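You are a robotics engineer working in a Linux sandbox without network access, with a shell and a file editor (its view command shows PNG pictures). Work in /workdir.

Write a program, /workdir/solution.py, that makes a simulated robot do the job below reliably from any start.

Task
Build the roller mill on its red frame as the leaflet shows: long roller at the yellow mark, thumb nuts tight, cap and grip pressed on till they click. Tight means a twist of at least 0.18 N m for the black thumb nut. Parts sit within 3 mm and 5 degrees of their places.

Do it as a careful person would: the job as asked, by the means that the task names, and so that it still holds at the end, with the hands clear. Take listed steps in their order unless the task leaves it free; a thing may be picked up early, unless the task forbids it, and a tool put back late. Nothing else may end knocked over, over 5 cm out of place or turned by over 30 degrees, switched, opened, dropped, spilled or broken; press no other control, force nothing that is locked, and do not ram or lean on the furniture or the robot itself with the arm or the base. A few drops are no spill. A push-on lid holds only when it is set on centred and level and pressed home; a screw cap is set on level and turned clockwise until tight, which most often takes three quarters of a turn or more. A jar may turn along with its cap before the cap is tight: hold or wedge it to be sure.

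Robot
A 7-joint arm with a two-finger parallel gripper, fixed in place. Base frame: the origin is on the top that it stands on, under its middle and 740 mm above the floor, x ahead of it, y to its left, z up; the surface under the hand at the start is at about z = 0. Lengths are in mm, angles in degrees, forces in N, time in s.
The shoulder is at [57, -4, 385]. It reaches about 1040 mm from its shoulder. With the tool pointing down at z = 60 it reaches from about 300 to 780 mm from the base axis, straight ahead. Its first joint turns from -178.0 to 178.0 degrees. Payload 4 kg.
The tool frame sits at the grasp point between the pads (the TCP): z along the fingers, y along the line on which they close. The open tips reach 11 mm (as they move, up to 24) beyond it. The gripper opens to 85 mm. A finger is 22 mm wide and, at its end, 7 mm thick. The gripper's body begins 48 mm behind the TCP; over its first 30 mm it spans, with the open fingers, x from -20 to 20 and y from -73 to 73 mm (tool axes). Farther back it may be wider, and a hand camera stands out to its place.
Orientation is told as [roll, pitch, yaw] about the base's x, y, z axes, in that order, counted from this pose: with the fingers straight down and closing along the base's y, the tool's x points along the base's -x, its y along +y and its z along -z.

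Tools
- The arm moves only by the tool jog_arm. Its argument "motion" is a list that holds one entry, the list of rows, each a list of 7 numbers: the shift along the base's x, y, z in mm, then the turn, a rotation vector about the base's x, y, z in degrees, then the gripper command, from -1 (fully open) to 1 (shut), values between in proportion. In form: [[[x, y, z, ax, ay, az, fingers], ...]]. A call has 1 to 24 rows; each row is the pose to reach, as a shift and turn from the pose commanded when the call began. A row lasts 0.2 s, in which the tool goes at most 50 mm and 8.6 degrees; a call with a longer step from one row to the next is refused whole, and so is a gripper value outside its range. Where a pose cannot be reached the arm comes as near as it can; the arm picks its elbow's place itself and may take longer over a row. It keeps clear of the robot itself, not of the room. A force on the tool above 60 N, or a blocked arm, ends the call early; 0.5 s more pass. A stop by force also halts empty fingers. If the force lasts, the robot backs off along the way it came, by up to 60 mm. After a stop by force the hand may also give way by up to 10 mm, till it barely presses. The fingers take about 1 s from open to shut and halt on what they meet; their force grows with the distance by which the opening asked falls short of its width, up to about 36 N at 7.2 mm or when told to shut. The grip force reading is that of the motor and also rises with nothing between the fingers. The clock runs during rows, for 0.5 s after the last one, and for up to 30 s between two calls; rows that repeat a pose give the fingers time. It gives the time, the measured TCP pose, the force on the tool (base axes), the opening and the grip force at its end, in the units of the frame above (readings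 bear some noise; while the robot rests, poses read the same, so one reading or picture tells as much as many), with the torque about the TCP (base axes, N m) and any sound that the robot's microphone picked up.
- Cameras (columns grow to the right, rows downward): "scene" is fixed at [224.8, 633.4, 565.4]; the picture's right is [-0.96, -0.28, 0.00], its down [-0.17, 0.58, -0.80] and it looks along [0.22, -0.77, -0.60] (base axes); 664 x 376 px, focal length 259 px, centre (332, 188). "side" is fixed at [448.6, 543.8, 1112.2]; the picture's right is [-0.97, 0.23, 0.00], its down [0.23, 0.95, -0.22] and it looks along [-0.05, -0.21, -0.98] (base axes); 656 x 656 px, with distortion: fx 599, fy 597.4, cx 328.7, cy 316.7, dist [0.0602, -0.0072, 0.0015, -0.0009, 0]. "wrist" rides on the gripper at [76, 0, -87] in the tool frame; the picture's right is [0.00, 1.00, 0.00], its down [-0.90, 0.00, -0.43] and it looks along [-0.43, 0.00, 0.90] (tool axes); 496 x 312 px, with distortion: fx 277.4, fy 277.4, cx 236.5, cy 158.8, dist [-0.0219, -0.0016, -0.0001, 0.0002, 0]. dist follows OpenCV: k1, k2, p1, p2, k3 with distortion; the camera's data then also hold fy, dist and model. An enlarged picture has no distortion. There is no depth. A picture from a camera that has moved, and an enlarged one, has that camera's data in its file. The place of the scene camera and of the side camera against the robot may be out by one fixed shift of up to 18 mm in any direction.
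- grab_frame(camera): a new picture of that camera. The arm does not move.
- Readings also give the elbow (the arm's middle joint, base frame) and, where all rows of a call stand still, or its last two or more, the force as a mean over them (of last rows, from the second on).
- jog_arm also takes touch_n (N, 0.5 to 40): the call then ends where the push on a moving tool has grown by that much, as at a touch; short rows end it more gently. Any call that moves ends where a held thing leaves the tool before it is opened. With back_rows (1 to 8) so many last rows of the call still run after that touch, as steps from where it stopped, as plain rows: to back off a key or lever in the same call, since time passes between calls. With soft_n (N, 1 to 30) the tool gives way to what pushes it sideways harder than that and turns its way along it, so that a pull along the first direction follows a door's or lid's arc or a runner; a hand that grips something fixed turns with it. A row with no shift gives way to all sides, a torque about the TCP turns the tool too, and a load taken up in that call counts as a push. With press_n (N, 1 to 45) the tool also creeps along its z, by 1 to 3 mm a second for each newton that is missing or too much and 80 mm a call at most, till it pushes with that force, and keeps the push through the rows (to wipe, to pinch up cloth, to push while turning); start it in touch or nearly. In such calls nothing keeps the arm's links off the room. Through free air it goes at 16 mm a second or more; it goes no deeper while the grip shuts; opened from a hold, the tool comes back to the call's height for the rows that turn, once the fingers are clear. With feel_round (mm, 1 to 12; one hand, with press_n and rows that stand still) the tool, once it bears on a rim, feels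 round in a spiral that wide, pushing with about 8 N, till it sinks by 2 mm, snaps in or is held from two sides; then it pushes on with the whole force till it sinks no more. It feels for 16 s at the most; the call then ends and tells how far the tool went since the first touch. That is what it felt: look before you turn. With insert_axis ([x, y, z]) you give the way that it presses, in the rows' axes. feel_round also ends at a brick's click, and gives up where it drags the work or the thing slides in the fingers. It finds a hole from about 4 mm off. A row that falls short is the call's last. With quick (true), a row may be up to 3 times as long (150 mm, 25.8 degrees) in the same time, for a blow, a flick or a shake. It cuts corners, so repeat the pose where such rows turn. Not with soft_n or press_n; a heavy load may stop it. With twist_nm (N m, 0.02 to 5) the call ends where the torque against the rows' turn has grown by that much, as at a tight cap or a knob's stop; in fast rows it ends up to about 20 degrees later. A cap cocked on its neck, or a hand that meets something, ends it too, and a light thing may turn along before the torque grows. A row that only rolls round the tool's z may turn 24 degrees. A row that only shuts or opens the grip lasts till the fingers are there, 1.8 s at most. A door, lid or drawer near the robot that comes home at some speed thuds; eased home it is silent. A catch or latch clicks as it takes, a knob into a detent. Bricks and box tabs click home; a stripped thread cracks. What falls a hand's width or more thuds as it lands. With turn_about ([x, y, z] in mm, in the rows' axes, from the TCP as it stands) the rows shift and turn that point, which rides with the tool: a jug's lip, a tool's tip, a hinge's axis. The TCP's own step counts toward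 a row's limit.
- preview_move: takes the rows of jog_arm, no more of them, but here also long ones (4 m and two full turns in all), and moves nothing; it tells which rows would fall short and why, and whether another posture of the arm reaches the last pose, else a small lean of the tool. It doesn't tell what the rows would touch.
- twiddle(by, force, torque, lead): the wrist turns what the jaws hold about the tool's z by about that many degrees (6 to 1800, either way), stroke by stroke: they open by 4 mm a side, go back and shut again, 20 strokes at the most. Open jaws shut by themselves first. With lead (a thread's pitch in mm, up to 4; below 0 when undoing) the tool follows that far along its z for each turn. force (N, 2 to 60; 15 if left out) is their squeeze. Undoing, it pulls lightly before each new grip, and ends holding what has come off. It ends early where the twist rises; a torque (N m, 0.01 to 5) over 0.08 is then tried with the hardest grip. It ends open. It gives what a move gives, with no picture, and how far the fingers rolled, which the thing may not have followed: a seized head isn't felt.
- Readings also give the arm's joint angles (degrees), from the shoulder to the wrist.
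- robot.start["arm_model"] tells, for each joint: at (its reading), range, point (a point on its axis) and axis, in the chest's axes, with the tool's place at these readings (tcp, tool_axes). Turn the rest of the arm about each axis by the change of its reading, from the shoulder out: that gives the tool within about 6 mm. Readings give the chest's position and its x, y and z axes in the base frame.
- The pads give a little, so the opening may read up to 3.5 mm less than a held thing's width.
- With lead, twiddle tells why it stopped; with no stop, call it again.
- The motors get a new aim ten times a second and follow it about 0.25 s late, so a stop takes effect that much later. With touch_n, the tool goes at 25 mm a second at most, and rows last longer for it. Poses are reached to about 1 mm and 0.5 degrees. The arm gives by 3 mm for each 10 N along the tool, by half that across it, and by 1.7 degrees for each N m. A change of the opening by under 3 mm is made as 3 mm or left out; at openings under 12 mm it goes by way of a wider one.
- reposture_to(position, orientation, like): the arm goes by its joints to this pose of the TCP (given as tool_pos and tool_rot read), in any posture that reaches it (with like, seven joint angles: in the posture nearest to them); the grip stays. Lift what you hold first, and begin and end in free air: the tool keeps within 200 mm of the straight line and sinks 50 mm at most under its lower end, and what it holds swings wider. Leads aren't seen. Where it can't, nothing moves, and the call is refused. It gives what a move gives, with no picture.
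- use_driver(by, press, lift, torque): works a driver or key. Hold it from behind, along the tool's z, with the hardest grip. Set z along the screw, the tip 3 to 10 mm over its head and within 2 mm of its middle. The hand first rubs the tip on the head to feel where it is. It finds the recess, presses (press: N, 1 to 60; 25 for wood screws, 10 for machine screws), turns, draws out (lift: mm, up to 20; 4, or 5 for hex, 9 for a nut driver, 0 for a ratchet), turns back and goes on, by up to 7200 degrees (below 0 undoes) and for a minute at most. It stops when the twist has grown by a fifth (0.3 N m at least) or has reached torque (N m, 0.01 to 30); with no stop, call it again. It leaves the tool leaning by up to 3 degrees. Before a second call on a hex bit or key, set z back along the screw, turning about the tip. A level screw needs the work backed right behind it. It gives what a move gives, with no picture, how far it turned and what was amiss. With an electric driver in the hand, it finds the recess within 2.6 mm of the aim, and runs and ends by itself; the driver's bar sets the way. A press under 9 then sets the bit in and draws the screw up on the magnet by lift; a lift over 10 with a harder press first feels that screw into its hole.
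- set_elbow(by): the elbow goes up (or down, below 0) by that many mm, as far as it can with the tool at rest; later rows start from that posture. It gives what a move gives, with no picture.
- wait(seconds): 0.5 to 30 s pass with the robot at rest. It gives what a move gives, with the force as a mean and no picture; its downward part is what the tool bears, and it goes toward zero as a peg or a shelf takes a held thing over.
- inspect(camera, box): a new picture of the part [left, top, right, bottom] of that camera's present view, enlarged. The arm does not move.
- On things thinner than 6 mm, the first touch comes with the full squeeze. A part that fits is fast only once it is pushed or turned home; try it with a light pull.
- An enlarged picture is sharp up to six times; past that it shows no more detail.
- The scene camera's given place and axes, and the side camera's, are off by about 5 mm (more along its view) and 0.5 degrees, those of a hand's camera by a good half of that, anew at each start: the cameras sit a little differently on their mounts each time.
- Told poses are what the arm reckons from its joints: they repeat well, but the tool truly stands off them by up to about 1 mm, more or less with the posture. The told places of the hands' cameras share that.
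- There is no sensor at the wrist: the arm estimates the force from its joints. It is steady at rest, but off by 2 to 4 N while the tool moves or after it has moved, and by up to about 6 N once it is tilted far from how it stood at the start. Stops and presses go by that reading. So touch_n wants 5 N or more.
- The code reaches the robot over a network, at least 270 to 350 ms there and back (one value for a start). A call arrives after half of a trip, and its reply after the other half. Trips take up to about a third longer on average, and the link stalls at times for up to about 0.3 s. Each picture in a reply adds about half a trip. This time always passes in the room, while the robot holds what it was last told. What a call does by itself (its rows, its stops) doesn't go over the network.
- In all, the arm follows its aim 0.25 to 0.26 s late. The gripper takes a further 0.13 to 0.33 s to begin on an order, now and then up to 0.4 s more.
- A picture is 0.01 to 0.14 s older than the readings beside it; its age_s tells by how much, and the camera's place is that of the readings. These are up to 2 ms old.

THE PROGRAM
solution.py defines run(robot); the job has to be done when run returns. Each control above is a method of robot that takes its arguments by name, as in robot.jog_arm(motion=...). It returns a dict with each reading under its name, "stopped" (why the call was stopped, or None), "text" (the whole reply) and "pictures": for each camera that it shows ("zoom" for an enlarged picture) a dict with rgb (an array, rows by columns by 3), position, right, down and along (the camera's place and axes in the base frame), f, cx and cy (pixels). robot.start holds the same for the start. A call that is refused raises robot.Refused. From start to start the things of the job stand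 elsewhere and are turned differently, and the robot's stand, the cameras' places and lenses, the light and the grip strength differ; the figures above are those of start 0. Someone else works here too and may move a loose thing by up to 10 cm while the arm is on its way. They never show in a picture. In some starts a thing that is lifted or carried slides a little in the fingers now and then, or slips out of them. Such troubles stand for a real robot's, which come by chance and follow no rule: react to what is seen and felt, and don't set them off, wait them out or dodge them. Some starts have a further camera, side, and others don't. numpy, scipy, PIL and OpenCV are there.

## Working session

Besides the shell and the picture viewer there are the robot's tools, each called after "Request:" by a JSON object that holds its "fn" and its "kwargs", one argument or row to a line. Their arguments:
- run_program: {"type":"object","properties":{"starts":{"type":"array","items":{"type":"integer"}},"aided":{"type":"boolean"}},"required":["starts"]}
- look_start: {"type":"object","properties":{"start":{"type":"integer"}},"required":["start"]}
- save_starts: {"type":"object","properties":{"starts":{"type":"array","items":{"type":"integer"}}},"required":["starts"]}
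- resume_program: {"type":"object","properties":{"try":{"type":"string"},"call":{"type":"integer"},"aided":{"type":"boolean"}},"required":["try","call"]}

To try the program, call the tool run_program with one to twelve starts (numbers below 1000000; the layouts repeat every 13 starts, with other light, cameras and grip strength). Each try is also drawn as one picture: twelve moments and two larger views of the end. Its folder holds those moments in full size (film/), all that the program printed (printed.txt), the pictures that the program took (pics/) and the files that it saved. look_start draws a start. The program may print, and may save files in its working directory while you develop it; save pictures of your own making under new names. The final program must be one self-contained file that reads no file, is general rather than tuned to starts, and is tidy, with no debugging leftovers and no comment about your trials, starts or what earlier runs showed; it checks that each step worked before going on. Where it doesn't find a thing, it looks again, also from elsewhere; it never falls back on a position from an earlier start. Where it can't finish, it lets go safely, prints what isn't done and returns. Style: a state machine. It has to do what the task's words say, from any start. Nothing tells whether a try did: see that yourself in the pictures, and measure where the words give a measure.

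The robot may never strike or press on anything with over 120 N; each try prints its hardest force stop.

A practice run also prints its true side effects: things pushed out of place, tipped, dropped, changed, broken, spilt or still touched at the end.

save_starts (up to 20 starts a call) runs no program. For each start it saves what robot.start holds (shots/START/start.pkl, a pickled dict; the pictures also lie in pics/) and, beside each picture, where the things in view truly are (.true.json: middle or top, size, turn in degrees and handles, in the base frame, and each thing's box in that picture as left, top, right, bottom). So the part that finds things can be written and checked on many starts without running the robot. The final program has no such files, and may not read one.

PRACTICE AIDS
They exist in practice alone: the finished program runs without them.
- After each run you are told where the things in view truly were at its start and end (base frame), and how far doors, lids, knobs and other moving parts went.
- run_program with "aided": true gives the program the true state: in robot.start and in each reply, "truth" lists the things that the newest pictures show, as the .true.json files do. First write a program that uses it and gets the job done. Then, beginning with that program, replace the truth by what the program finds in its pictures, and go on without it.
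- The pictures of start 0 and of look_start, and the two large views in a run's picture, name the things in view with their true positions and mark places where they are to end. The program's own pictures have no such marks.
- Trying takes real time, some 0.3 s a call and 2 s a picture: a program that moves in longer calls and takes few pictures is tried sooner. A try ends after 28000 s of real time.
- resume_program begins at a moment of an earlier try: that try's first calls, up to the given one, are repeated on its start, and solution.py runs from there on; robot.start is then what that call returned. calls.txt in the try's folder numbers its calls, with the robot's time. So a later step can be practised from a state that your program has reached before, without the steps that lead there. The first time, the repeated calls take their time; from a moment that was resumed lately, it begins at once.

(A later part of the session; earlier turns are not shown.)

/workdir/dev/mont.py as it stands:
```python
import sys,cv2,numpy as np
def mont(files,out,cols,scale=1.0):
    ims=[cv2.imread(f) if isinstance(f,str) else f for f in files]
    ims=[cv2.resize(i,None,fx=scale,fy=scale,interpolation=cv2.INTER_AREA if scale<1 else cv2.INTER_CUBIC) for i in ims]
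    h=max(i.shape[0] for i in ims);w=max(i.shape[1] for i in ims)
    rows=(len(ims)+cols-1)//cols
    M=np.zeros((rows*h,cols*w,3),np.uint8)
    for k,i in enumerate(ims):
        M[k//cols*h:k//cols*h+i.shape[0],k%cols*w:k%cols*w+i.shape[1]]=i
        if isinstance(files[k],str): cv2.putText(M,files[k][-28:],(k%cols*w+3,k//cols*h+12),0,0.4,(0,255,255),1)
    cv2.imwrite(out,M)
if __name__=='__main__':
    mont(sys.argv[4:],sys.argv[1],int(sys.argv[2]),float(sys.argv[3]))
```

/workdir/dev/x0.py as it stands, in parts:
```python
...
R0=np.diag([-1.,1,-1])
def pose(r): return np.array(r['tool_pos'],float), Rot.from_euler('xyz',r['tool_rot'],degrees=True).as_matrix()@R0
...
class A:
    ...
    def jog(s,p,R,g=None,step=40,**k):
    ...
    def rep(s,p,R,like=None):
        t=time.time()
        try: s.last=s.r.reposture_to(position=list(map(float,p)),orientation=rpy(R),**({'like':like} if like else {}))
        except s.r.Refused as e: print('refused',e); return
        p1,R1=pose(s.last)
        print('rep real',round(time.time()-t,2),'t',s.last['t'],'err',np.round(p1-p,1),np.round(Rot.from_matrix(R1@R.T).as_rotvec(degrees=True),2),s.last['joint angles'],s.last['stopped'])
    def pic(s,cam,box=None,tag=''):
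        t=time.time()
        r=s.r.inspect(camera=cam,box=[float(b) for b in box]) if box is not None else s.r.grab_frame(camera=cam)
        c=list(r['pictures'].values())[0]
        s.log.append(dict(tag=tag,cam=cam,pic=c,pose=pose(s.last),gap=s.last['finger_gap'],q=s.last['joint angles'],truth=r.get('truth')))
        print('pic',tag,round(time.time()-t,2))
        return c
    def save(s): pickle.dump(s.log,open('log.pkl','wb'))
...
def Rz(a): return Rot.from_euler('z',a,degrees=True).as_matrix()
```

View /workdir/view/a.png

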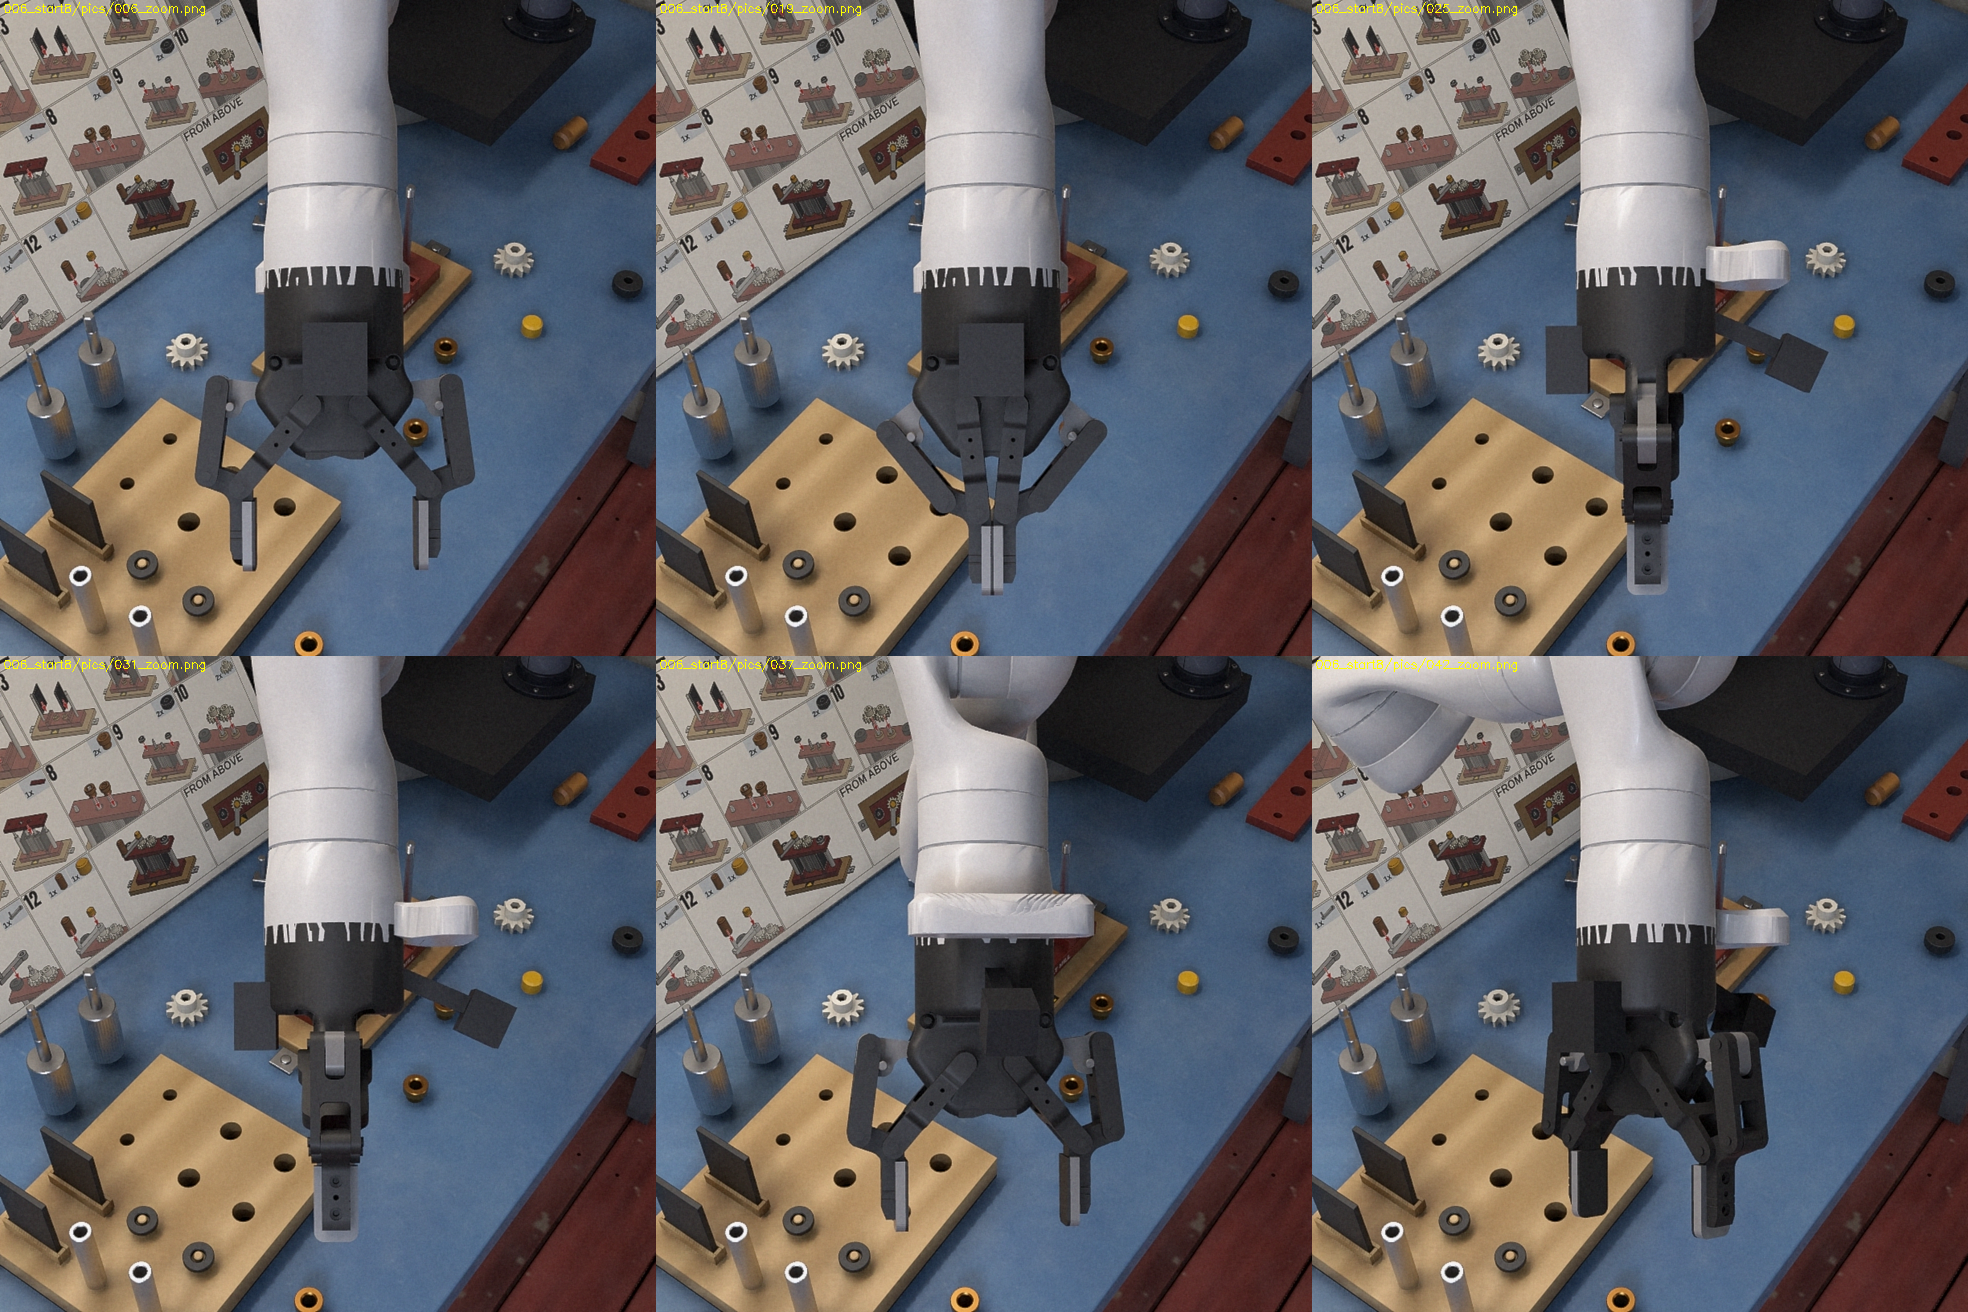

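View /workdir/view/c.png

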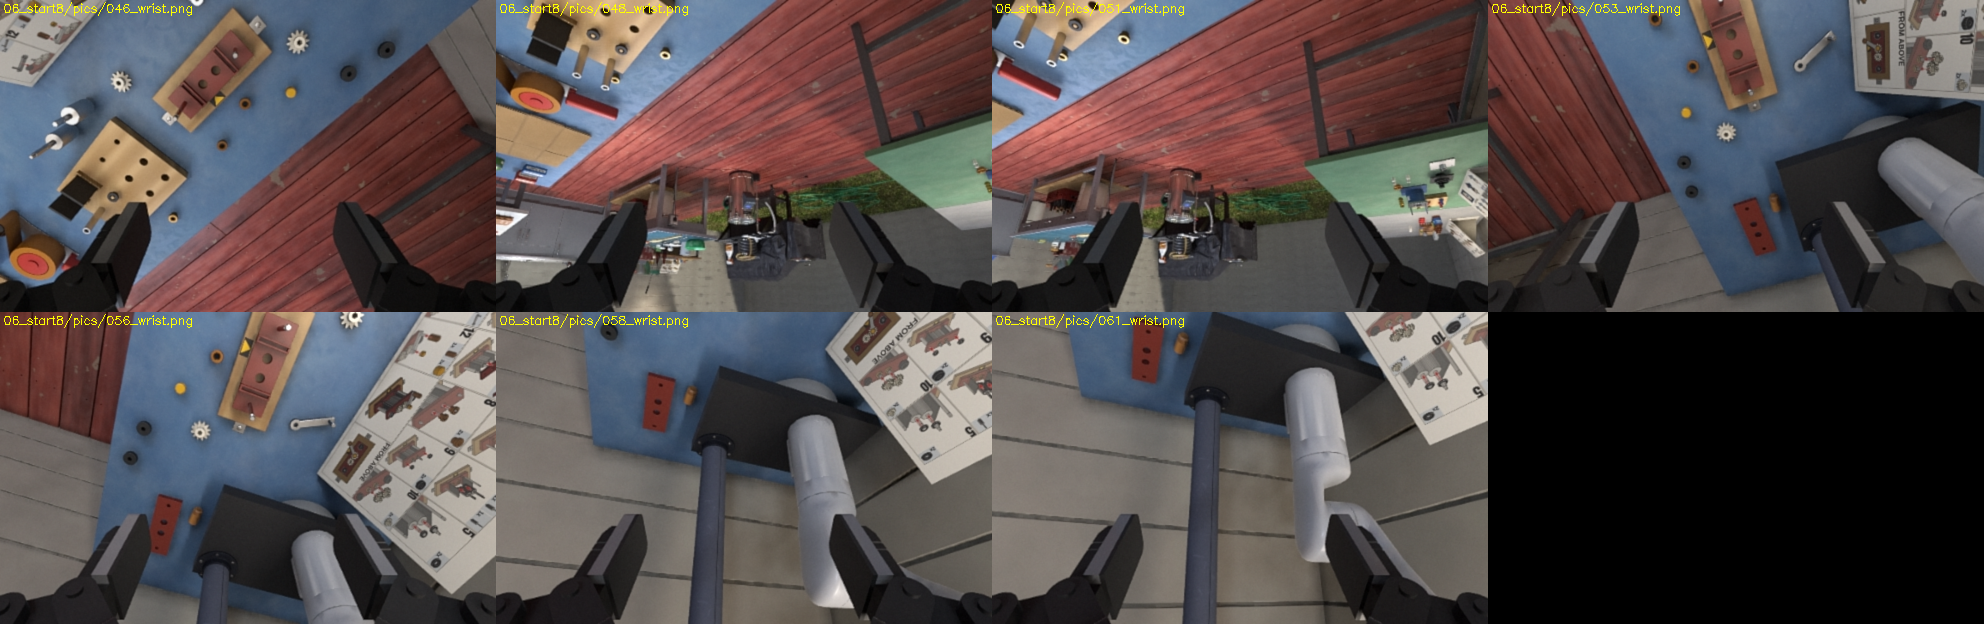

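```bash
cd /workdir; cat dev/x0.py > solution.py; cat >> solution.py <<'E'
def run(robot):
    a=A(robot)
    R=Rz(210)@R0
    a.rep([400,230,250],R,like=[35,25,0,100,0,55,0])
    def rel(d,w=(0,0,0),n=1,**k):
        a.last=robot.jog_arm(motion=[[[*(np.array(d)*i/n),*(np.array(w)*i/n),a.g] for i in range(1,n+1)]+[[*d,*w,a.g]]],**k)
        print(d,w,a.last['t'],a.last['tool_pos'],a.last['tool_rot'],a.last['joint angles'],a.last['wrist_force'],a.last['finger_gap'])
    for i in range(3): rel([0,0,0])
    for i in range(8): rel([0.25,0,0])
    for i in range(6): rel([-0.25,0,0])
    for i in range(6): rel([0,0,-0.3])
    for i in range(6): rel([0,0,0],[0,0,0.15])
    for i in range(3): rel([0,0,-30],n=2); rel([0,0,30],n=2)
    for i in range(5): rel([0,0,0],[0,0,30],n=4)
    for i in range(10): rel([0,0,0],[0,0,-30],n=4)
    for i in range(5): rel([0,0,0],[0,0,30],n=4)
    print(robot.preview_move(motion=[[[400,200,-200,0,0,0,-1]]])['text'])
    for g in (-0.5,0,0.3,0.5,0.52,0.55,0.7,0.8,0.9,1):
        a.g=g; rel([0,0,0]); 
E

```

```text
(no output)
```

Request:
{"fn": "run_program", "kwargs": {
  "starts": [8]
}}

```text
start 8: the program ran to its end; ended at 112 s after 67 calls; force stops 0; side effects: none; picture: runs/007_start8/film.png
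truly, at the start (base frame, mm): bronze bush middle [330.0, 303.0, 9.0], turned -8.0 degrees; bronze bush middle [424.0, 333.0, 9.0], turned -113.0 degrees; long drive roller middle [618.0, 95.0, 69.0], turned -173.0 degrees; roller washer middle [669.0, 299.0, 39.0], turned -178.0 degrees; spacer tube middle [724.0, 301.0, 65.0], turned -178.0 degrees; cheek panel middle [728.0, 186.0, 65.0], turned -178.0 degrees; roller gear middle [468.0, 109.0, 10.0], turned 57.0 degrees; bronze bush middle [796.0, 338.0, 9.0], turned 12.0 degrees; bronze bush middle [640.0, 381.0, 9.0], turned 89.0 degrees; short idler roller middle [553.0, 90.0, 60.0], turned 94.0 degrees; roller washer middle [671.0, 244.0, 39.0], turned -178.0 degrees; spacer tube middle [726.0, 246.0, 65.0], turned -178.0 degrees; cheek panel middle [678.0, 185.0, 65.0], turned -178.0 degrees; roller gear middle [187.0, 291.0, 10.0], turned 146.0 degrees; bearing plate middle [-72.0, 307.0, 6.0], turned 1.0 degrees; crank arm middle [278.0, 88.0, 18.0], turned -64.0 degrees
truly, at the end (base frame, mm): bronze bush middle [330.0, 303.0, 9.0], turned -8.0 degrees; bronze bush middle [424.0, 333.0, 9.0], turned -113.0 degrees; long drive roller middle [618.0, 95.0, 69.0], turned -173.0 degrees; roller washer middle [669.0, 299.0, 39.0], turned -178.0 degrees; spacer tube middle [724.0, 301.0, 65.0], turned -178.0 degrees; cheek panel middle [728.0, 186.0, 65.0], turned -178.0 degrees; roller gear middle [468.0, 109.0, 10.0], turned 57.0 degrees; bronze bush middle [796.0, 338.0, 9.0], turned 12.0 degrees; bronze bush middle [640.0, 381.0, 9.0], turned 89.0 degrees; short idler roller middle [553.0, 90.0, 60.0], turned 94.0 degrees; roller washer middle [671.0, 244.0, 39.0], turned -178.0 degrees; spacer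 tube middle [726.0, 246.0, 65.0], turned -178.0 degrees; cheek panel middle [678.0, 185.0, 65.0], turned -178.0 degrees; roller gear middle [187.0, 291.0, 10.0], turned 146.0 degrees; bearing plate middle [-72.0, 307.0, 6.0], turned 1.0 degrees; crank arm middle [278.0, 88.0, 18.0], turned -64.0 degrees
 16.8, 107.3, -9.6, 49.1, -83.3] [-1.0, -0.1, -0.3] 85.0
[0, 0, 0] [0, 0, -30] 82.9 [400.5, 229.8, 247.8] [0.1, 0.1, 90.8] [51.7, 25.8, 24.6, 107.6, -13.8, 49.6, -109.4] [-0.1, -0.3, 0.2] 85.0
[0, 0, 0] [0, 0, -30] 84.8 [400.8, 230.2, 247.9] [-0.1, -0.1, 61.0] [57.2, 26.7, 32.4, 107.9, -18.3, 50.3, -134.7] [-1.0, -0.5, 0.0] 85.0
[0, 0, 0] [0, 0, 30] 86.7 [400.3, 230.2, 248.2] [0.0, -0.1, 91.0] [51.5, 25.7, 24.4, 107.7, -13.7, 49.4, -109.3] [-1.1, 0.0, -0.8] 85.0
[0, 0, 0] [0, 0, 30] 88.5 [400.8, 230.0, 248.3] [0.2, 0.0, 121.2] [45.9, 25.1, 16.5, 107.2, -9.2, 49.1, -83.6] [-0.2, -1.1, -0.3] 85.0
[0, 0, 0] [0, 0, 30] 90.4 [400.4, 229.7, 248.4] [-0.1, -0.1, 151.0] [40.1, 24.6, 8.7, 107.3, -5.0, 48.4, -57.8] [-0.5, -0.6, 0.1] 85.0
[0, 0, 0] [0, 0, 30] 92.3 [400.6, 230.0, 248.3] [0.0, 0.0, -179.2] [34.7, 24.7, 1.1, 106.9, -0.6, 48.4, -32.5] [-0.4, 0.6, -0.4] 85.0
[0, 0, 0] [0, 0, 30] 94.2 [400.2, 230.4, 247.9] [0.2, 0.0, -149.0] [29.2, 25.1, -6.6, 106.8, 4.0, 48.3, -6.9] [-0.7, -0.9, -0.8] 85.0
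would fall short: row 1 (row 1: joint 4 at its end (1 is at the shoulder); short by 132.0 mm and 0.0 degrees; no clear posture reaches the last pose from here)
[0, 0, 0] (0, 0, 0) 96.8 [400.3, 230.3, 247.9] [0.2, 0.0, -149.1] [29.2, 25.1, -6.6, 106.8, 4.0, 48.3, -6.9] [-0.7, -0.9, -0.7] 64.4
[0, 0, 0] (0, 0, 0) 98.5 [400.3, 230.3, 247.9] [0.2, 0.0, -149.1] [29.2, 25.1, -6.6, 106.8, 4.0, 48.3, -6.9] [-0.7, -0.9, -0.8] 42.5
[0, 0, 0] (0, 0, 0) 100.3 [400.3, 230.3, 247.9] [0.2, 0.0, -149.1] [29.2, 25.1, -6.6, 106.8, 4.0, 48.3, -6.9] [-0.6, -0.9, -0.7] 30.0
[0, 0, 0] (0, 0, 0) 101.9 [400.3, 230.3, 247.8] [0.2, 0.0, -149.1] [29.2, 25.1, -6.6, 106.8, 4.0, 48.3, -6.9] [-0.7, -0.9, -0.8] 21.1
[0, 0, 0] (0, 0, 0) 103.2 [400.3, 230.3, 247.8] [0.2, 0.1, -149.1] [29.2, 25.1, -6.6, 106.8, 4.0, 48.3, -6.9] [-0.7, -0.9, -0.8] 21.1
[0, 0, 0] (0, 0, 0) 104.5 [400.3, 230.3, 247.8] [0.2, 0.1, -149.1] [29.2, 25.1, -6.6, 106.8, 4.0, 48.3, -6.9] [-0.8, -0.9, -0.8] 17.9
[0, 0, 0] (0, 0, 0) 106.2 [400.3, 230.4, 247.8] [0.2, 0.1, -149.1] [29.2, 25.1, -6.6, 106.8, 4.0, 48.3, -6.9] [-0.7, -0.9, -0.9] 13.3
[0, 0, 0] (0, 0, 0) 107.7 [400.3, 230.4, 247.7] [0.2, 0.1, -149.1] [29.2, 25.1, -6.6, 106.8, 4.0, 48.3, -6.9] [-0.6, -0.8, -0.8] 8.6
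[0, 0, 0] (0, 0, 0) 109.9 [400.3, 230.4, 247.7] [0.2, 0.1, -149.1] [29.2, 25.1, -6.6, 106.8, 4.0, 48.3, -6.9] [-0.7, -0.9, -0.8] 4.7
[0, 0, 0] (0, 0, 0) 111.7 [400.3, 230.4, 247.7] [0.2, 0.1, -149.1] [29.2, 25.1, -6.6, 106.8, 4.0, 48.3, -6.9] [-0.7, -0.9, -0.8] 0.0
```

```bash
cd /workdir; cat runs/007_start8/printed.txt | head -48
```

```text
rep real 1.63 t 8.5 err [ 0.1 -0.2 -0.1] [-0.24  0.21 -0.3 ] [29.9, 24.9, -5.5, 106.5, 3.1, 49.0, -7.3] None
[0, 0, 0] (0, 0, 0) 9.8 [400.2, 229.7, 250.0] [0.0, -0.3, -150.3] [29.9, 24.9, -5.5, 106.5, 3.1, 49.0, -7.3] [-1.1, -0.5, 0.2] 85.0
[0, 0, 0] (0, 0, 0) 11.1 [400.2, 229.7, 250.0] [0.0, -0.3, -150.3] [29.9, 24.9, -5.5, 106.5, 3.1, 49.0, -7.3] [-1.1, -0.5, 0.1] 85.0
[0, 0, 0] (0, 0, 0) 12.5 [400.2, 229.7, 250.0] [0.1, -0.3, -150.3] [29.9, 24.9, -5.5, 106.5, 3.1, 49.0, -7.3] [-1.1, -0.5, 0.1] 85.0
[0.25, 0, 0] (0, 0, 0) 13.7 [400.2, 229.7, 250.0] [0.0, -0.3, -150.3] [29.9, 24.9, -5.5, 106.5, 3.1, 49.0, -7.3] [-1.1, -0.4, 0.1] 85.0
[0.25, 0, 0] (0, 0, 0) 15.1 [400.2, 229.7, 250.0] [0.1, -0.3, -150.3] [29.9, 24.9, -5.5, 106.5, 3.1, 49.0, -7.3] [-1.1, -0.5, 0.1] 85.0
[0.25, 0, 0] (0, 0, 0) 16.4 [400.2, 229.7, 250.0] [0.1, -0.3, -150.3] [29.9, 24.9, -5.5, 106.5, 3.1, 49.0, -7.3] [-1.1, -0.5, 0.1] 85.0
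[0.25, 0, 0] (0, 0, 0) 17.6 [401.0, 229.9, 249.9] [0.0, -0.3, -150.3] [29.8, 25.0, -5.5, 106.3, 3.1, 49.1, -7.2] [-1.0, 0.1, -0.5] 85.0
[0.25, 0, 0] (0, 0, 0) 18.9 [401.0, 229.9, 250.0] [0.1, -0.3, -150.3] [29.8, 25.0, -5.5, 106.3, 3.1, 49.1, -7.2] [-1.0, 0.0, -0.5] 85.0
[0.25, 0, 0] (0, 0, 0) 20.2 [401.0, 229.9, 249.9] [0.1, -0.3, -150.3] [29.8, 25.0, -5.5, 106.3, 3.1, 49.1, -7.2] [-1.0, 0.1, -0.5] 85.0
[0.25, 0, 0] (0, 0, 0) 21.5 [401.0, 229.9, 250.0] [0.1, -0.3, -150.3] [29.8, 25.0, -5.5, 106.3, 3.1, 49.1, -7.2] [-1.0, 0.1, -0.5] 85.0
[0.25, 0, 0] (0, 0, 0) 22.9 [401.0, 229.9, 249.9] [0.1, -0.3, -150.3] [29.8, 25.0, -5.5, 106.3, 3.1, 49.1, -7.2] [-1.0, 0.1, -0.5] 85.0
[-0.25, 0, 0] (0, 0, 0) 24.2 [401.0, 229.9, 249.9] [0.1, -0.3, -150.3] [29.8, 25.0, -5.5, 106.3, 3.1, 49.1, -7.2] [-1.0, 0.1, -0.5] 85.0
[-0.25, 0, 0] (0, 0, 0) 25.6 [401.0, 229.9, 250.0] [0.1, -0.3, -150.3] [29.8, 25.0, -5.5, 106.3, 3.1, 49.1, -7.2] [-1.0, 0.1, -0.5] 85.0
[-0.25, 0, 0] (0, 0, 0) 26.9 [401.0, 229.9, 249.9] [0.1, -0.3, -150.3] [29.8, 25.0, -5.5, 106.3, 3.1, 49.1, -7.2] [-1.0, 0.1, -0.5] 85.0
[-0.25, 0, 0] (0, 0, 0) 28.4 [401.0, 229.9, 250.0] [0.1, -0.3, -150.3] [29.8, 25.0, -5.5, 106.3, 3.1, 49.1, -7.2] [-1.0, 0.0, -0.5] 85.0
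[-0.25, 0, 0] (0, 0, 0) 29.6 [401.0, 229.9, 249.9] [0.0, -0.3, -150.3] [29.8, 25.0, -5.5, 106.3, 3.1, 49.1, -7.2] [-1.0, 0.0, -0.5] 85.0
[-0.25, 0, 0] (0, 0, 0) 30.9 [401.0, 229.9, 250.0] [0.0, -0.3, -150.3] [29.8, 25.0, -5.5, 106.3, 3.1, 49.1, -7.2] [-1.0, 0.1, -0.5] 85.0
[0, 0, -0.3] (0, 0, 0) 32.3 [401.0, 229.9, 249.9] [0.1, -0.3, -150.3] [29.8, 25.0, -5.5, 106.3, 3.1, 49.1, -7.2] [-1.0, 0.1, -0.5] 85.0
[0, 0, -0.3] (0, 0, 0) 33.6 [400.4, 229.7, 249.5] [0.0, -0.3, -149.9] [29.7, 25.0, -5.6, 106.5, 3.2, 48.9, -6.8] [0.0, -0.7, -0.4] 85.0
[0, 0, -0.3] (0, 0, 0) 35.0 [400.5, 229.7, 249.6] [0.0, -0.2, -149.9] [29.7, 25.0, -5.6, 106.4, 3.2, 48.9, -6.8] [0.0, -0.7, -0.4] 85.0
[0, 0, -0.3] (0, 0, 0) 36.3 [400.5, 229.7, 249.6] [0.0, -0.2, -149.9] [29.7, 25.0, -5.6, 106.4, 3.2, 48.9, -6.8] [0.0, -0.7, -0.5] 85.0
[0, 0, -0.3] (0, 0, 0) 37.7 [400.6, 229.6, 248.3] [0.0, -0.3, -149.9] [29.7, 25.2, -5.6, 106.5, 3.2, 48.7, -6.8] [-0.2, -1.0, -0.1] 85.0
[0, 0, -0.3] (0, 0, 0) 39.0 [400.7, 229.6, 248.4] [0.0, -0.2, -149.9] [29.7, 25.1, -5.6, 106.5, 3.2, 48.7, -6.8] [-0.3, -1.0, -0.2] 85.0
[0, 0, 0] [0, 0, 0.15] 40.4 [400.7, 229.6, 248.4] [0.0, -0.2, -149.9] [29.7, 25.1, -5.6, 106.5, 3.2, 48.7, -6.8] [-0.3, -1.0, -0.2] 85.0
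[0, 0, 0] [0, 0, 0.15] 41.8 [400.7, 229.6, 248.4] [0.0, -0.2, -149.9] [29.7, 25.1, -5.6, 106.5, 3.2, 48.7, -6.8] [-0.3, -1.1, -0.2] 85.0
[0, 0, 0] [0, 0, 0.15] 43.1 [400.7, 229.6, 248.4] [0.0, -0.2, -149.9] [29.7, 25.1, -5.6, 106.5, 3.2, 48.7, -6.8] [-0.3, -1.1, -0.1] 85.0
[0, 0, 0] [0, 0, 0.15] 44.3 [400.7, 229.6, 248.3] [0.0, -0.2, -149.4] [29.6, 25.2, -5.7, 106.5, 3.3, 48.7, -6.4] [0.2, -1.5, 0.0] 85.0
[0, 0, 0] [0, 0, 0.15] 45.6 [400.7, 229.6, 248.3] [0.0, -0.2, -149.4] [29.7, 25.2, -5.7, 106.5, 3.3, 48.7, -6.4] [0.2, -1.5, 0.0] 85.0
[0, 0, 0] [0, 0, 0.15] 46.9 [400.7, 229.6, 248.3] [0.0, -0.2, -149.4] [29.7, 25.2, -5.7, 106.5, 3.3, 48.7, -6.4] [0.2, -1.4, 0.0] 85.0
[0, 0, -30] (0, 0, 0) 48.5 [399.7, 230.3, 217.8] [0.1, -0.3, -149.4] [30.0, 28.2, -5.5, 108.8, 3.8, 43.5, -7.0] [-1.6, -1.2, -0.1] 85.0
[0, 0, 30] (0, 0, 0) 49.9 [400.6, 230.2, 248.5] [0.0, 0.0, -149.0] [29.5, 25.0, -6.0, 106.7, 3.4, 48.4, -6.2] [0.1, -1.4, -0.7] 85.0
[0, 0, -30] (0, 0, 0) 51.5 [400.3, 230.0, 218.1] [0.0, -0.1, -149.0] [29.8, 28.1, -5.6, 108.9, 3.9, 43.3, -6.6] [-0.6, -0.7, 0.3] 85.0
[0, 0, 30] (0, 0, 0) 53.1 [399.9, 230.2, 248.1] [0.0, 0.0, -149.0] [29.5, 25.0, -6.0, 106.8, 3.4, 48.3, -6.3] [-1.5, -0.4, -1.2] 85.0
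[0, 0, -30] (0, 0, 0) 54.6 [400.3, 229.9, 217.5] [0.0, -0.1, -149.0] [29.7, 28.1, -5.7, 108.9, 4.0, 43.3, -6.7] [-0.7, -0.8, -0.8] 85.0
[0, 0, 30] (0, 0, 0) 56.1 [400.9, 229.7, 248.7] [0.0, 0.0, -149.0] [29.3, 25.0, -6.1, 106.7, 3.5, 48.4, -6.2] [-1.0, -0.6, 0.3] 85.0
[0, 0, 0] [0, 0, 30] 58.0 [400.8, 230.5, 248.4] [0.2, -0.1, -119.3] [24.0, 25.7, -13.8, 106.5, 8.2, 48.7, 18.8] [0.4, 0.6, 0.6] 85.0
[0, 0, 0] [0, 0, 30] 59.8 [400.2, 230.1, 247.8] [0.0, -0.2, -89.1] [18.3, 26.8, -21.8, 106.3, 12.9, 49.5, 44.5] [-0.9, -0.8, -1.1] 85.0
[0, 0, 0] [0, 0, 30] 61.8 [400.1, 230.1, 247.9] [-0.2, 0.1, -59.2] [12.6, 28.4, -29.9, 106.0, 17.8, 50.5, 69.8] [-1.7, 0.3, 0.2] 85.0
[0, 0, 0] [0, 0, 30] 63.8 [400.6, 229.6, 248.3] [-0.1, -0.1, -29.1] [8.3, 29.8, -36.5, 106.0, 22.3, 51.6, 95.5] [-0.6, 0.3, -0.8] 85.0
[0, 0, 0] [0, 0, 30] 65.7 [400.0, 229.7, 247.8] [0.0, -0.1, 1.1] [3.2, 32.3, -44.8, 106.0, 28.2, 53.3, 120.2] [-0.7, 0.3, -0.8] 85.0
[0, 0, 0] [0, 0, -30] 67.6 [400.7, 230.3, 248.2] [-0.1, -0.1, -29.0] [8.3, 29.9, -36.7, 105.9, 22.6, 51.7, 95.3] [-0.3, -1.1, -0.7] 85.0
[0, 0, 0] [0, 0, -30] 69.4 [401.1, 230.3, 248.7] [-0.3, 0.0, -59.1] [13.4, 28.2, -28.9, 105.8, 17.2, 50.7, 70.5] [-0.9, 0.0, 0.6] 85.0
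[0, 0, 0] [0, 0, -30] 71.3 [400.5, 230.0, 247.9] [0.0, -0.1, -89.0] [18.8, 26.7, -21.1, 106.3, 12.4, 49.3, 45.1] [-0.4, -0.5, 0.6] 85.0
[0, 0, 0] [0, 0, -30] 73.3 [400.6, 230.2, 248.2] [-0.2, -0.1, -119.2] [24.1, 25.7, -13.4, 106.4, 7.5, 48.9, 19.6] [-1.8, 0.0, -1.4] 85.0
[0, 0, 0] [0, 0, -30] 75.2 [400.8, 229.7, 247.9] [-0.2, 0.0, -149.2] [29.4, 25.0, -5.8, 106.9, 3.0, 48.2, -5.9] [-0.5, 0.4, -0.1] 85.0
[0, 0, 0] [0, 0, -30] 77.0 [401.0, 229.9, 247.9] [0.0, -0.1, -179.2] [35.1, 24.8, 1.8, 106.9, -1.1, 48.4, -32.0] [-0.9, 0.3, -1.1] 85.0
[0, 0, 0] [0, 0, -30] 79.0 [400.7, 230.3, 248.0] [0.3, -0.1, 151.0] [40.8, 24.9, 9.4, 106.9, -5.1, 48.8, -57.9] [-0.9, -0.3, 0.5] 85.0
```

Request:
{"fn": "save_starts", "kwargs": {
  "starts": [13,14,15,16,19,20,22,23,1000,1001,1002,1003]
}}

```text
shots/13: start.pkl, pics/000_scene.true.json, pics/000_wrist.true.json, pics/000_side.true.json
shots/14: start.pkl, pics/000_scene.true.json, pics/000_wrist.true.json, pics/000_side.true.json
shots/15: start.pkl, pics/000_scene.true.json, pics/000_wrist.true.json, pics/000_side.true.json
shots/16: start.pkl, pics/000_scene.true.json, pics/000_wrist.true.json, pics/000_side.true.json
shots/19: start.pkl, pics/000_scene.true.json, pics/000_wrist.true.json, pics/000_side.true.json
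shots/20: start.pkl, pics/000_scene.true.json, pics/000_wrist.true.json, pics/000_side.true.json
shots/22: start.pkl, pics/000_scene.true.json, pics/000_wrist.true.json, pics/000_side.true.json
shots/23: start.pkl, pics/000_scene.true.json, pics/000_wrist.true.json, pics/000_side.true.json
shots/1000: start.pkl, pics/000_scene.true.json, pics/000_wrist.true.json, pics/000_side.true.json
shots/1001: start.pkl, pics/000_scene.true.json, pics/000_wrist.true.json, pics/000_side.true.json
shots/1002: start.pkl, pics/000_scene.true.json, pics/000_wrist.true.json, pics/000_side.true.json
shots/1003: start.pkl, pics/000_scene.true.json, pics/000_wrist.true.json, pics/000_side.true.json
```

```bash
cd /workdir; python3 -c "
import json,glob,pickle,numpy as np
def tr(i):
    seen={}
    for f in glob.glob(f'shots/{i}/pics/*.true.json'):
        for t in json.load(open(f))['things']:
            seen[(t['name'],tuple(t['centre']),t['yaw'],t['tilt'])]=t
    return set(seen)
for i in [13, 14, 15, 16, 19, 20, 22, 23, 1000, 1001, 1002, 1003]:
    s=pickle.load(open(f'shots/{i}/start.pkl','rb'))
    print('=== start',i,i%13,s['tool_pos'],s['tool_rot'],list(s['pictures']), s['pictures']['scene']['position'],s['pictures']['wrist']['f'], 'diff',len(tr(i)^tr(i%13)), sorted(tr(i)-tr(i%13))[:3])
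"; python3 dev/mont.py view/a.png 4 1 shots/{13,14,15,16,19,20,22,23,1000,1001,1002,1003}/pics/000_wrist.png
```

```text
=== start 13 0 [542.4, -30.5, 316.7] [0.0, 0.0, 0.0] ['scene', 'wrist', 'side'] [226.2 635.4 723.8] 277.4 diff 0 []
=== start 14 1 [483.2, 130.6, 335.1] [0.0, -0.1, 0.2] ['scene', 'wrist', 'side'] [ 50.2 633.6 564.3] 277.4 diff 0 []
=== start 15 2 [450.4, -45.4, 358.4] [0.0, -0.1, 0.0] ['scene', 'wrist', 'side'] [220.8 633.3 564.8] 277.4 diff 0 []
=== start 16 3 [167.8, 428.5, 395.1] [0.1, -0.1, -0.2] ['scene', 'wrist', 'side'] [396.4 640.9 720.1] 277.4 diff 0 []
=== start 19 6 [499.6, -89.9, 376.6] [0.0, -0.1, 0.0] ['scene', 'wrist', 'side'] [407.5 634.7 565.1] 277.4 diff 0 []
=== start 20 7 [446.6, 180.8, 340.0] [0.0, 0.0, 0.0] ['scene', 'wrist', 'side'] [223.  491.3 718.8] 277.4 diff 0 []
=== start 22 9 [477.2, -127.9, 341.7] [-0.2, -0.1, 0.1] ['scene', 'wrist', 'side'] [222.1 632.6 565.9] 277.4 diff 0 []
=== start 23 10 [544.1, 148.9, 385.5] [0.0, 0.0, 0.0] ['scene', 'wrist', 'side'] [404.9 490.6 719.6] 277.4 diff 0 []
=== start 1000 12 [424.7, 181.2, 325.4] [0.1, -0.2, -0.2] ['scene', 'wrist', 'side'] [405.  635.  563.7] 277.4 diff 0 []
=== start 1001 0 [483.1, 27.8, 330.6] [0.0, 0.1, 0.1] ['scene', 'wrist', 'side'] [390.7 637.3 563.6] 277.4 diff 0 []
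=== start 1002 1 [517.7, -166.0, 298.9] [0.0, 0.0, 0.0] ['scene', 'wrist', 'side'] [397.7 487.  561.4] 277.4 diff 0 []
=== start 1003 2 [360.1, 338.7, 333.0] [0.0, 0.0, 0.0] ['scene', 'wrist', 'side'] [ 57.7 636.5 563.4] 277.4 diff 0 []
```

View /workdir/view/a.png

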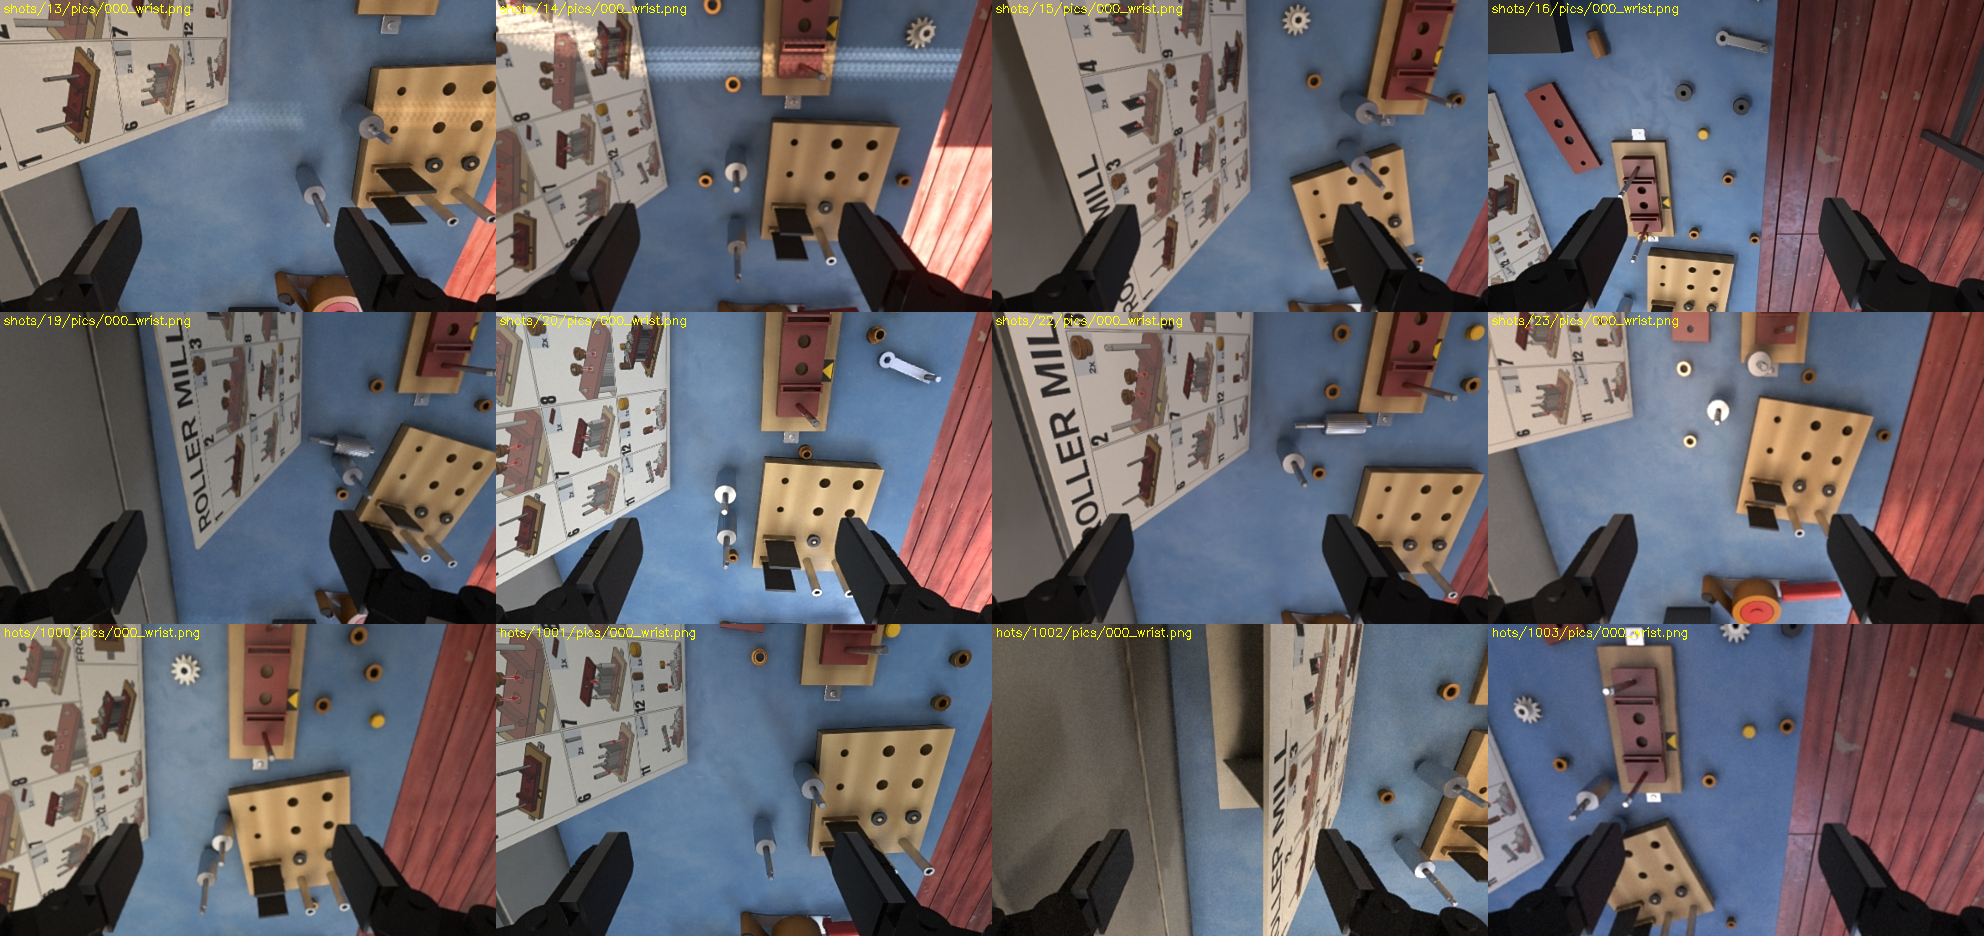

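```bash
cd /workdir; cat > dev/x1.py <<'E'
CAM=np.array([76,0,-87.])
def Ry(a): return Rot.from_euler('y',a,degrees=True).as_matrix()
def hand(yaw,tilt): return Rz(yaw)@Ry(-tilt)@R0
def go(a,p,R):
    """polar path"""
    p0,Ra=pose(a.last)
    az=lambda q:np.degrees(np.arctan2(q[1],q[0]-60))
    def dec(p,R):
        z=R[:,2]; ax=np.cross([0,0,-1],z); s=np.linalg.norm(ax); w=ax/max(s,1e-9)*np.degrees(np.arctan2(s,-z[2]))
        U=Rot.from_rotvec(-w,degrees=True).as_matrix()@R
        j7=(np.degrees(np.arctan2(U[1,0],U[0,0]))-az(p)+180)%360-180
        return np.r_[az(p),np.hypot(p[0]-60,p[1]),p[2],j7,(Rz(-az(p))@w)[:2]]
    def com(u):
        w=Rz(u[0])@np.r_[u[4:],0]
        return np.array([60+u[1]*np.cos(np.radians(u[0])),u[1]*np.sin(np.radians(u[0])),u[2]]),Rot.from_rotvec(w,degrees=True).as_matrix()@Rz(u[0]+u[3]+180)@R0
    u0,u1=dec(p0,Ra),dec(np.array(p,float),R)
    n=int(max(1,np.ceil((abs(u1[0]-u0[0])*0.0175*max(u0[1],u1[1])+np.linalg.norm((u1-u0)[1:3]))/45),np.ceil((abs((u1-u0)[[0,3]].sum())+np.linalg.norm((u1-u0)[4:])+0.8*abs(u1[0]-u0[0]))/8)))
    way=[com(u0+(u1-u0)*i/n) for i in range(1,n+1)]; way.append(way[-1])
    while way:
        part,way=way[:18],way[18:]
        rows=[[*(q-p0),*Rot.from_matrix(Q@Ra.T).as_rotvec(degrees=True),a.g] for q,Q in part]
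        a.last=a.r.jog_arm(motion=[np.array(rows).tolist()]); p0,Ra=part[-1]
    p1,R1=pose(a.last)
    print('go',n,'t',a.last['t'],'j7',round(u1[3]),'err',np.round(p1-p,1),np.round(Rot.from_matrix(R1@R.T).as_rotvec(degrees=True),2),a.last['joint angles'],a.last['elbow'],a.last['stopped'])
def view(a,pt,dist,yaw,tilt,size,tag,off=15):
    R=hand(yaw,tilt); d=np.array([-np.sin(np.radians(off)),0,np.cos(np.radians(off))])*dist
    go(a,np.array(pt)-R@(CAM+d),R)
    zoom(a,pt,size,tag)
def zoom(a,pt,size,tag):
    p,R=pose(a.last); l=R.T@(np.array(pt)-p)-CAM
    z=l@[-0.43,0,0.903]; u=236.5+277.4*l[1]/z; v=158.8+277.4*(l@[-0.903,0,-0.43])/z
    h=max(26,277.4*size/2/z); w=h*496/312
    a.pic('wrist',[max(0,u-w),max(0,v-h),min(496,u+w),min(312,v+h)],tag)
E
cat dev/x0.py dev/x1.py > solution.py; cat >> solution.py <<'E'
def run(robot):
    a=A(robot)
    p,R=pose(a.last); a.jog(p+[0,0,60],R)
    a.rep([420,250,420],hand(210,0),like=[35,15,0,80,0,80,0])
    view(a,[-20,150,0],600,250,-10,600,'stand'); a.pic('wrist',[0,0,496,312],'full'); a.pic('wrist',None,'raw')
    go(a,[300,330,300],hand(200,0))
    go(a,[200,400,150],hand(180,0))
    for g in (-1,0,0.5,1):
        a.jog(*pose(a.last),g);a.jog(*pose(a.last),g)
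        a.pic('wrist',[110,150,370,312],f'fing {g}')
    a.jog(*pose(a.last),0);a.jog(*pose(a.last),0)
    a.pic('wrist',[140,180,230,290],'fl'); a.pic('wrist',[245,180,335,290],'fr')
    a.jog(*pose(a.last),-1);a.jog(*pose(a.last),-1)
    a.save()
E

```

```text
(no output)
```

Request:
{"fn": "run_program", "kwargs": {
  "starts": [8]
}}

```text
start 8: the program ran to its end; ended at 47 s after 27 calls; force stops 0; side effects: none; picture: runs/009_start8/film.png
truly, at the start (base frame, mm): bronze bush middle [330.0, 303.0, 9.0], turned -8.0 degrees; bronze bush middle [424.0, 333.0, 9.0], turned -113.0 degrees; long drive roller middle [618.0, 95.0, 69.0], turned -173.0 degrees; roller washer middle [669.0, 299.0, 39.0], turned -178.0 degrees; spacer tube middle [724.0, 301.0, 65.0], turned -178.0 degrees; cheek panel middle [728.0, 186.0, 65.0], turned -178.0 degrees; roller gear middle [468.0, 109.0, 10.0], turned 57.0 degrees; bronze bush middle [796.0, 338.0, 9.0], turned 12.0 degrees; bronze bush middle [640.0, 381.0, 9.0], turned 89.0 degrees; short idler roller middle [553.0, 90.0, 60.0], turned 94.0 degrees; roller washer middle [671.0, 244.0, 39.0], turned -178.0 degrees; spacer tube middle [726.0, 246.0, 65.0], turned -178.0 degrees; cheek panel middle [678.0, 185.0, 65.0], turned -178.0 degrees; roller gear middle [187.0, 291.0, 10.0], turned 146.0 degrees; bearing plate middle [-72.0, 307.0, 6.0], turned 1.0 degrees; crank arm middle [278.0, 88.0, 18.0], turned -64.0 degrees
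truly, at the end (base frame, mm): bronze bush middle [330.0, 303.0, 9.0], turned -8.0 degrees; bronze bush middle [424.0, 333.0, 9.0], turned -113.0 degrees; long drive roller middle [618.0, 95.0, 69.0], turned -173.0 degrees; roller washer middle [669.0, 299.0, 39.0], turned -178.0 degrees; spacer tube middle [724.0, 301.0, 65.0], turned -178.0 degrees; cheek panel middle [728.0, 186.0, 65.0], turned -178.0 degrees; roller gear middle [468.0, 109.0, 10.0], turned 57.0 degrees; bronze bush middle [796.0, 338.0, 9.0], turned 12.0 degrees; bronze bush middle [640.0, 381.0, 9.0], turned 89.0 degrees; short idler roller middle [553.0, 90.0, 60.0], turned 94.0 degrees; roller washer middle [671.0, 244.0, 39.0], turned -178.0 degrees; spacer tube middle [726.0, 246.0, 65.0], turned -178.0 degrees; cheek panel middle [678.0, 185.0, 65.0], turned -178.0 degrees; roller gear middle [187.0, 291.0, 10.0], turned 146.0 degrees; bearing plate middle [-72.0, 307.0, 6.0], turned 1.0 degrees; crank arm middle [278.0, 88.0, 18.0], turned -64.0 degrees
jog 2 rows real 0.29 t 1.4 err [ 0.5 -0.3  0. ] [-0.  -0.1  0. ] [24.2, 28.7, 50.0, 66.8, -21.6, 93.4, -159.5] [-0.2, -0.6, -0.1] 85.0 None
rep real 1.54 t 10.2 err [ 0.2  0.3 -0.4] [0.17 0.1  0.2 ] [33.2, 17.9, -1.7, 82.4, 0.3, 79.7, -4.8] None
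go 21 t 16.7 j7 -50 err [ 90.7 118.4 -28.6] [ -4.34   0.11 -14.56] [110.5, -10.7, 12.8, 104.2, 7.9, 83.0, -43.0] [92.1, -70.0, 799.0] None
pic stand 0.31
pic full 0.28
pic raw 0.32
go 11 t 20.9 j7 -34 err [-104.8   -6.6   66.8] [ 0.42 -2.6  13.88] [93.2, 7.3, 27.7, 107.1, -1.6, 64.8, -31.3] [62.8, 57.1, 802.1] None
go 6 t 23.9 j7 -71 err [-1.3 -0.3  0.6] [0.  0.  0.2] [77.6, 36.6, 10.0, 110.4, -10.6, 33.9, -60.5] [119.1, 245.1, 722.0] None
jog 1 rows real 0.25 t 25.2 err [ 0.  -0.3  0.2] [0.  0.  0.1] [77.6, 36.6, 9.9, 110.5, -10.6, 33.8, -60.4] [-0.9, -1.5, -0.4] 85.0 None
jog 1 rows real 0.24 t 26.4 err [ 0.   0.  -0.1] [0. 0. 0.] [77.6, 36.6, 9.9, 110.5, -10.6, 33.8, -60.4] [-1.0, -1.5, -0.4] 85.0 None
pic fing -1 0.36
jog 1 rows real 0.47 t 29.6 err [0.1 0.  0. ] [ 0.   0.  -0.4] [77.6, 36.6, 10.0, 110.5, -10.7, 33.8, -60.7] [-1.8, -1.3, -1.0] 42.9 None
jog 1 rows real 0.24 t 30.9 err [0. 0. 0.] [0. 0. 0.] [77.6, 36.6, 10.0, 110.5, -10.7, 33.8, -60.7] [-1.7, -1.2, -1.1] 42.9 None
pic fing 0 0.29
jog 1 rows real 0.32 t 33.1 err [0. 0. 0.] [0. 0. 0.] [77.6, 36.6, 10.0, 110.5, -10.7, 33.8, -60.7] [-1.8, -1.2, -1.0] 20.7 None
jog 1 rows real 0.29 t 34.4 err [0. 0. 0.] [0. 0. 0.] [77.6, 36.6, 10.0, 110.5, -10.7, 33.8, -60.7] [-1.7, -1.3, -1.1] 20.7 None
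pic fing 0.5 0.26
jog 1 rows real 0.4 t 36.9 err [0. 0. 0.] [0. 0. 0.] [77.6, 36.6, 10.0, 110.5, -10.7, 33.8, -60.7] [-1.7, -1.3, -1.1] 0.0 None
jog 1 rows real 0.29 t 38.2 err [0. 0. 0.] [0. 0. 0.] [77.6, 36.6, 10.0, 110.5, -10.7, 33.8, -60.7] [-1.8, -1.3, -1.1] 0.0 None
pic fing 1 0.33
jog 1 rows real 0.42 t 40.8 err [0.  0.1 0. ] [0. 0. 0.] [77.6, 36.6, 10.0, 110.5, -10.7, 33.8, -60.7] [-1.8, -1.3, -1.1] 42.5 None
jog 1 rows real 0.28 t 42.1 err [ 0.  -0.1  0. ] [0. 0. 0.] [77.6, 36.6, 10.0, 110.5, -10.7, 33.8, -60.7] [-1.8, -1.3, -1.1] 42.5 None
pic fl 0.3
pic fr 0.3
jog 1 rows real 0.45 t 45.5 err [0. 0. 0.] [0. 0. 0.] [77.6, 36.6, 10.0, 110.5, -10.7, 33.8, -60.7] [-1.7, -1.3, -1.1] 85.0 None
jog 1 rows real 0.26 t 46.9 err [0. 0. 0.] [0. 0. 0.] [77.6, 36.6, 10.0, 110.5, -10.7, 33.8, -60.7] [-1.8, -1.3, -1.1] 85.0 None
```

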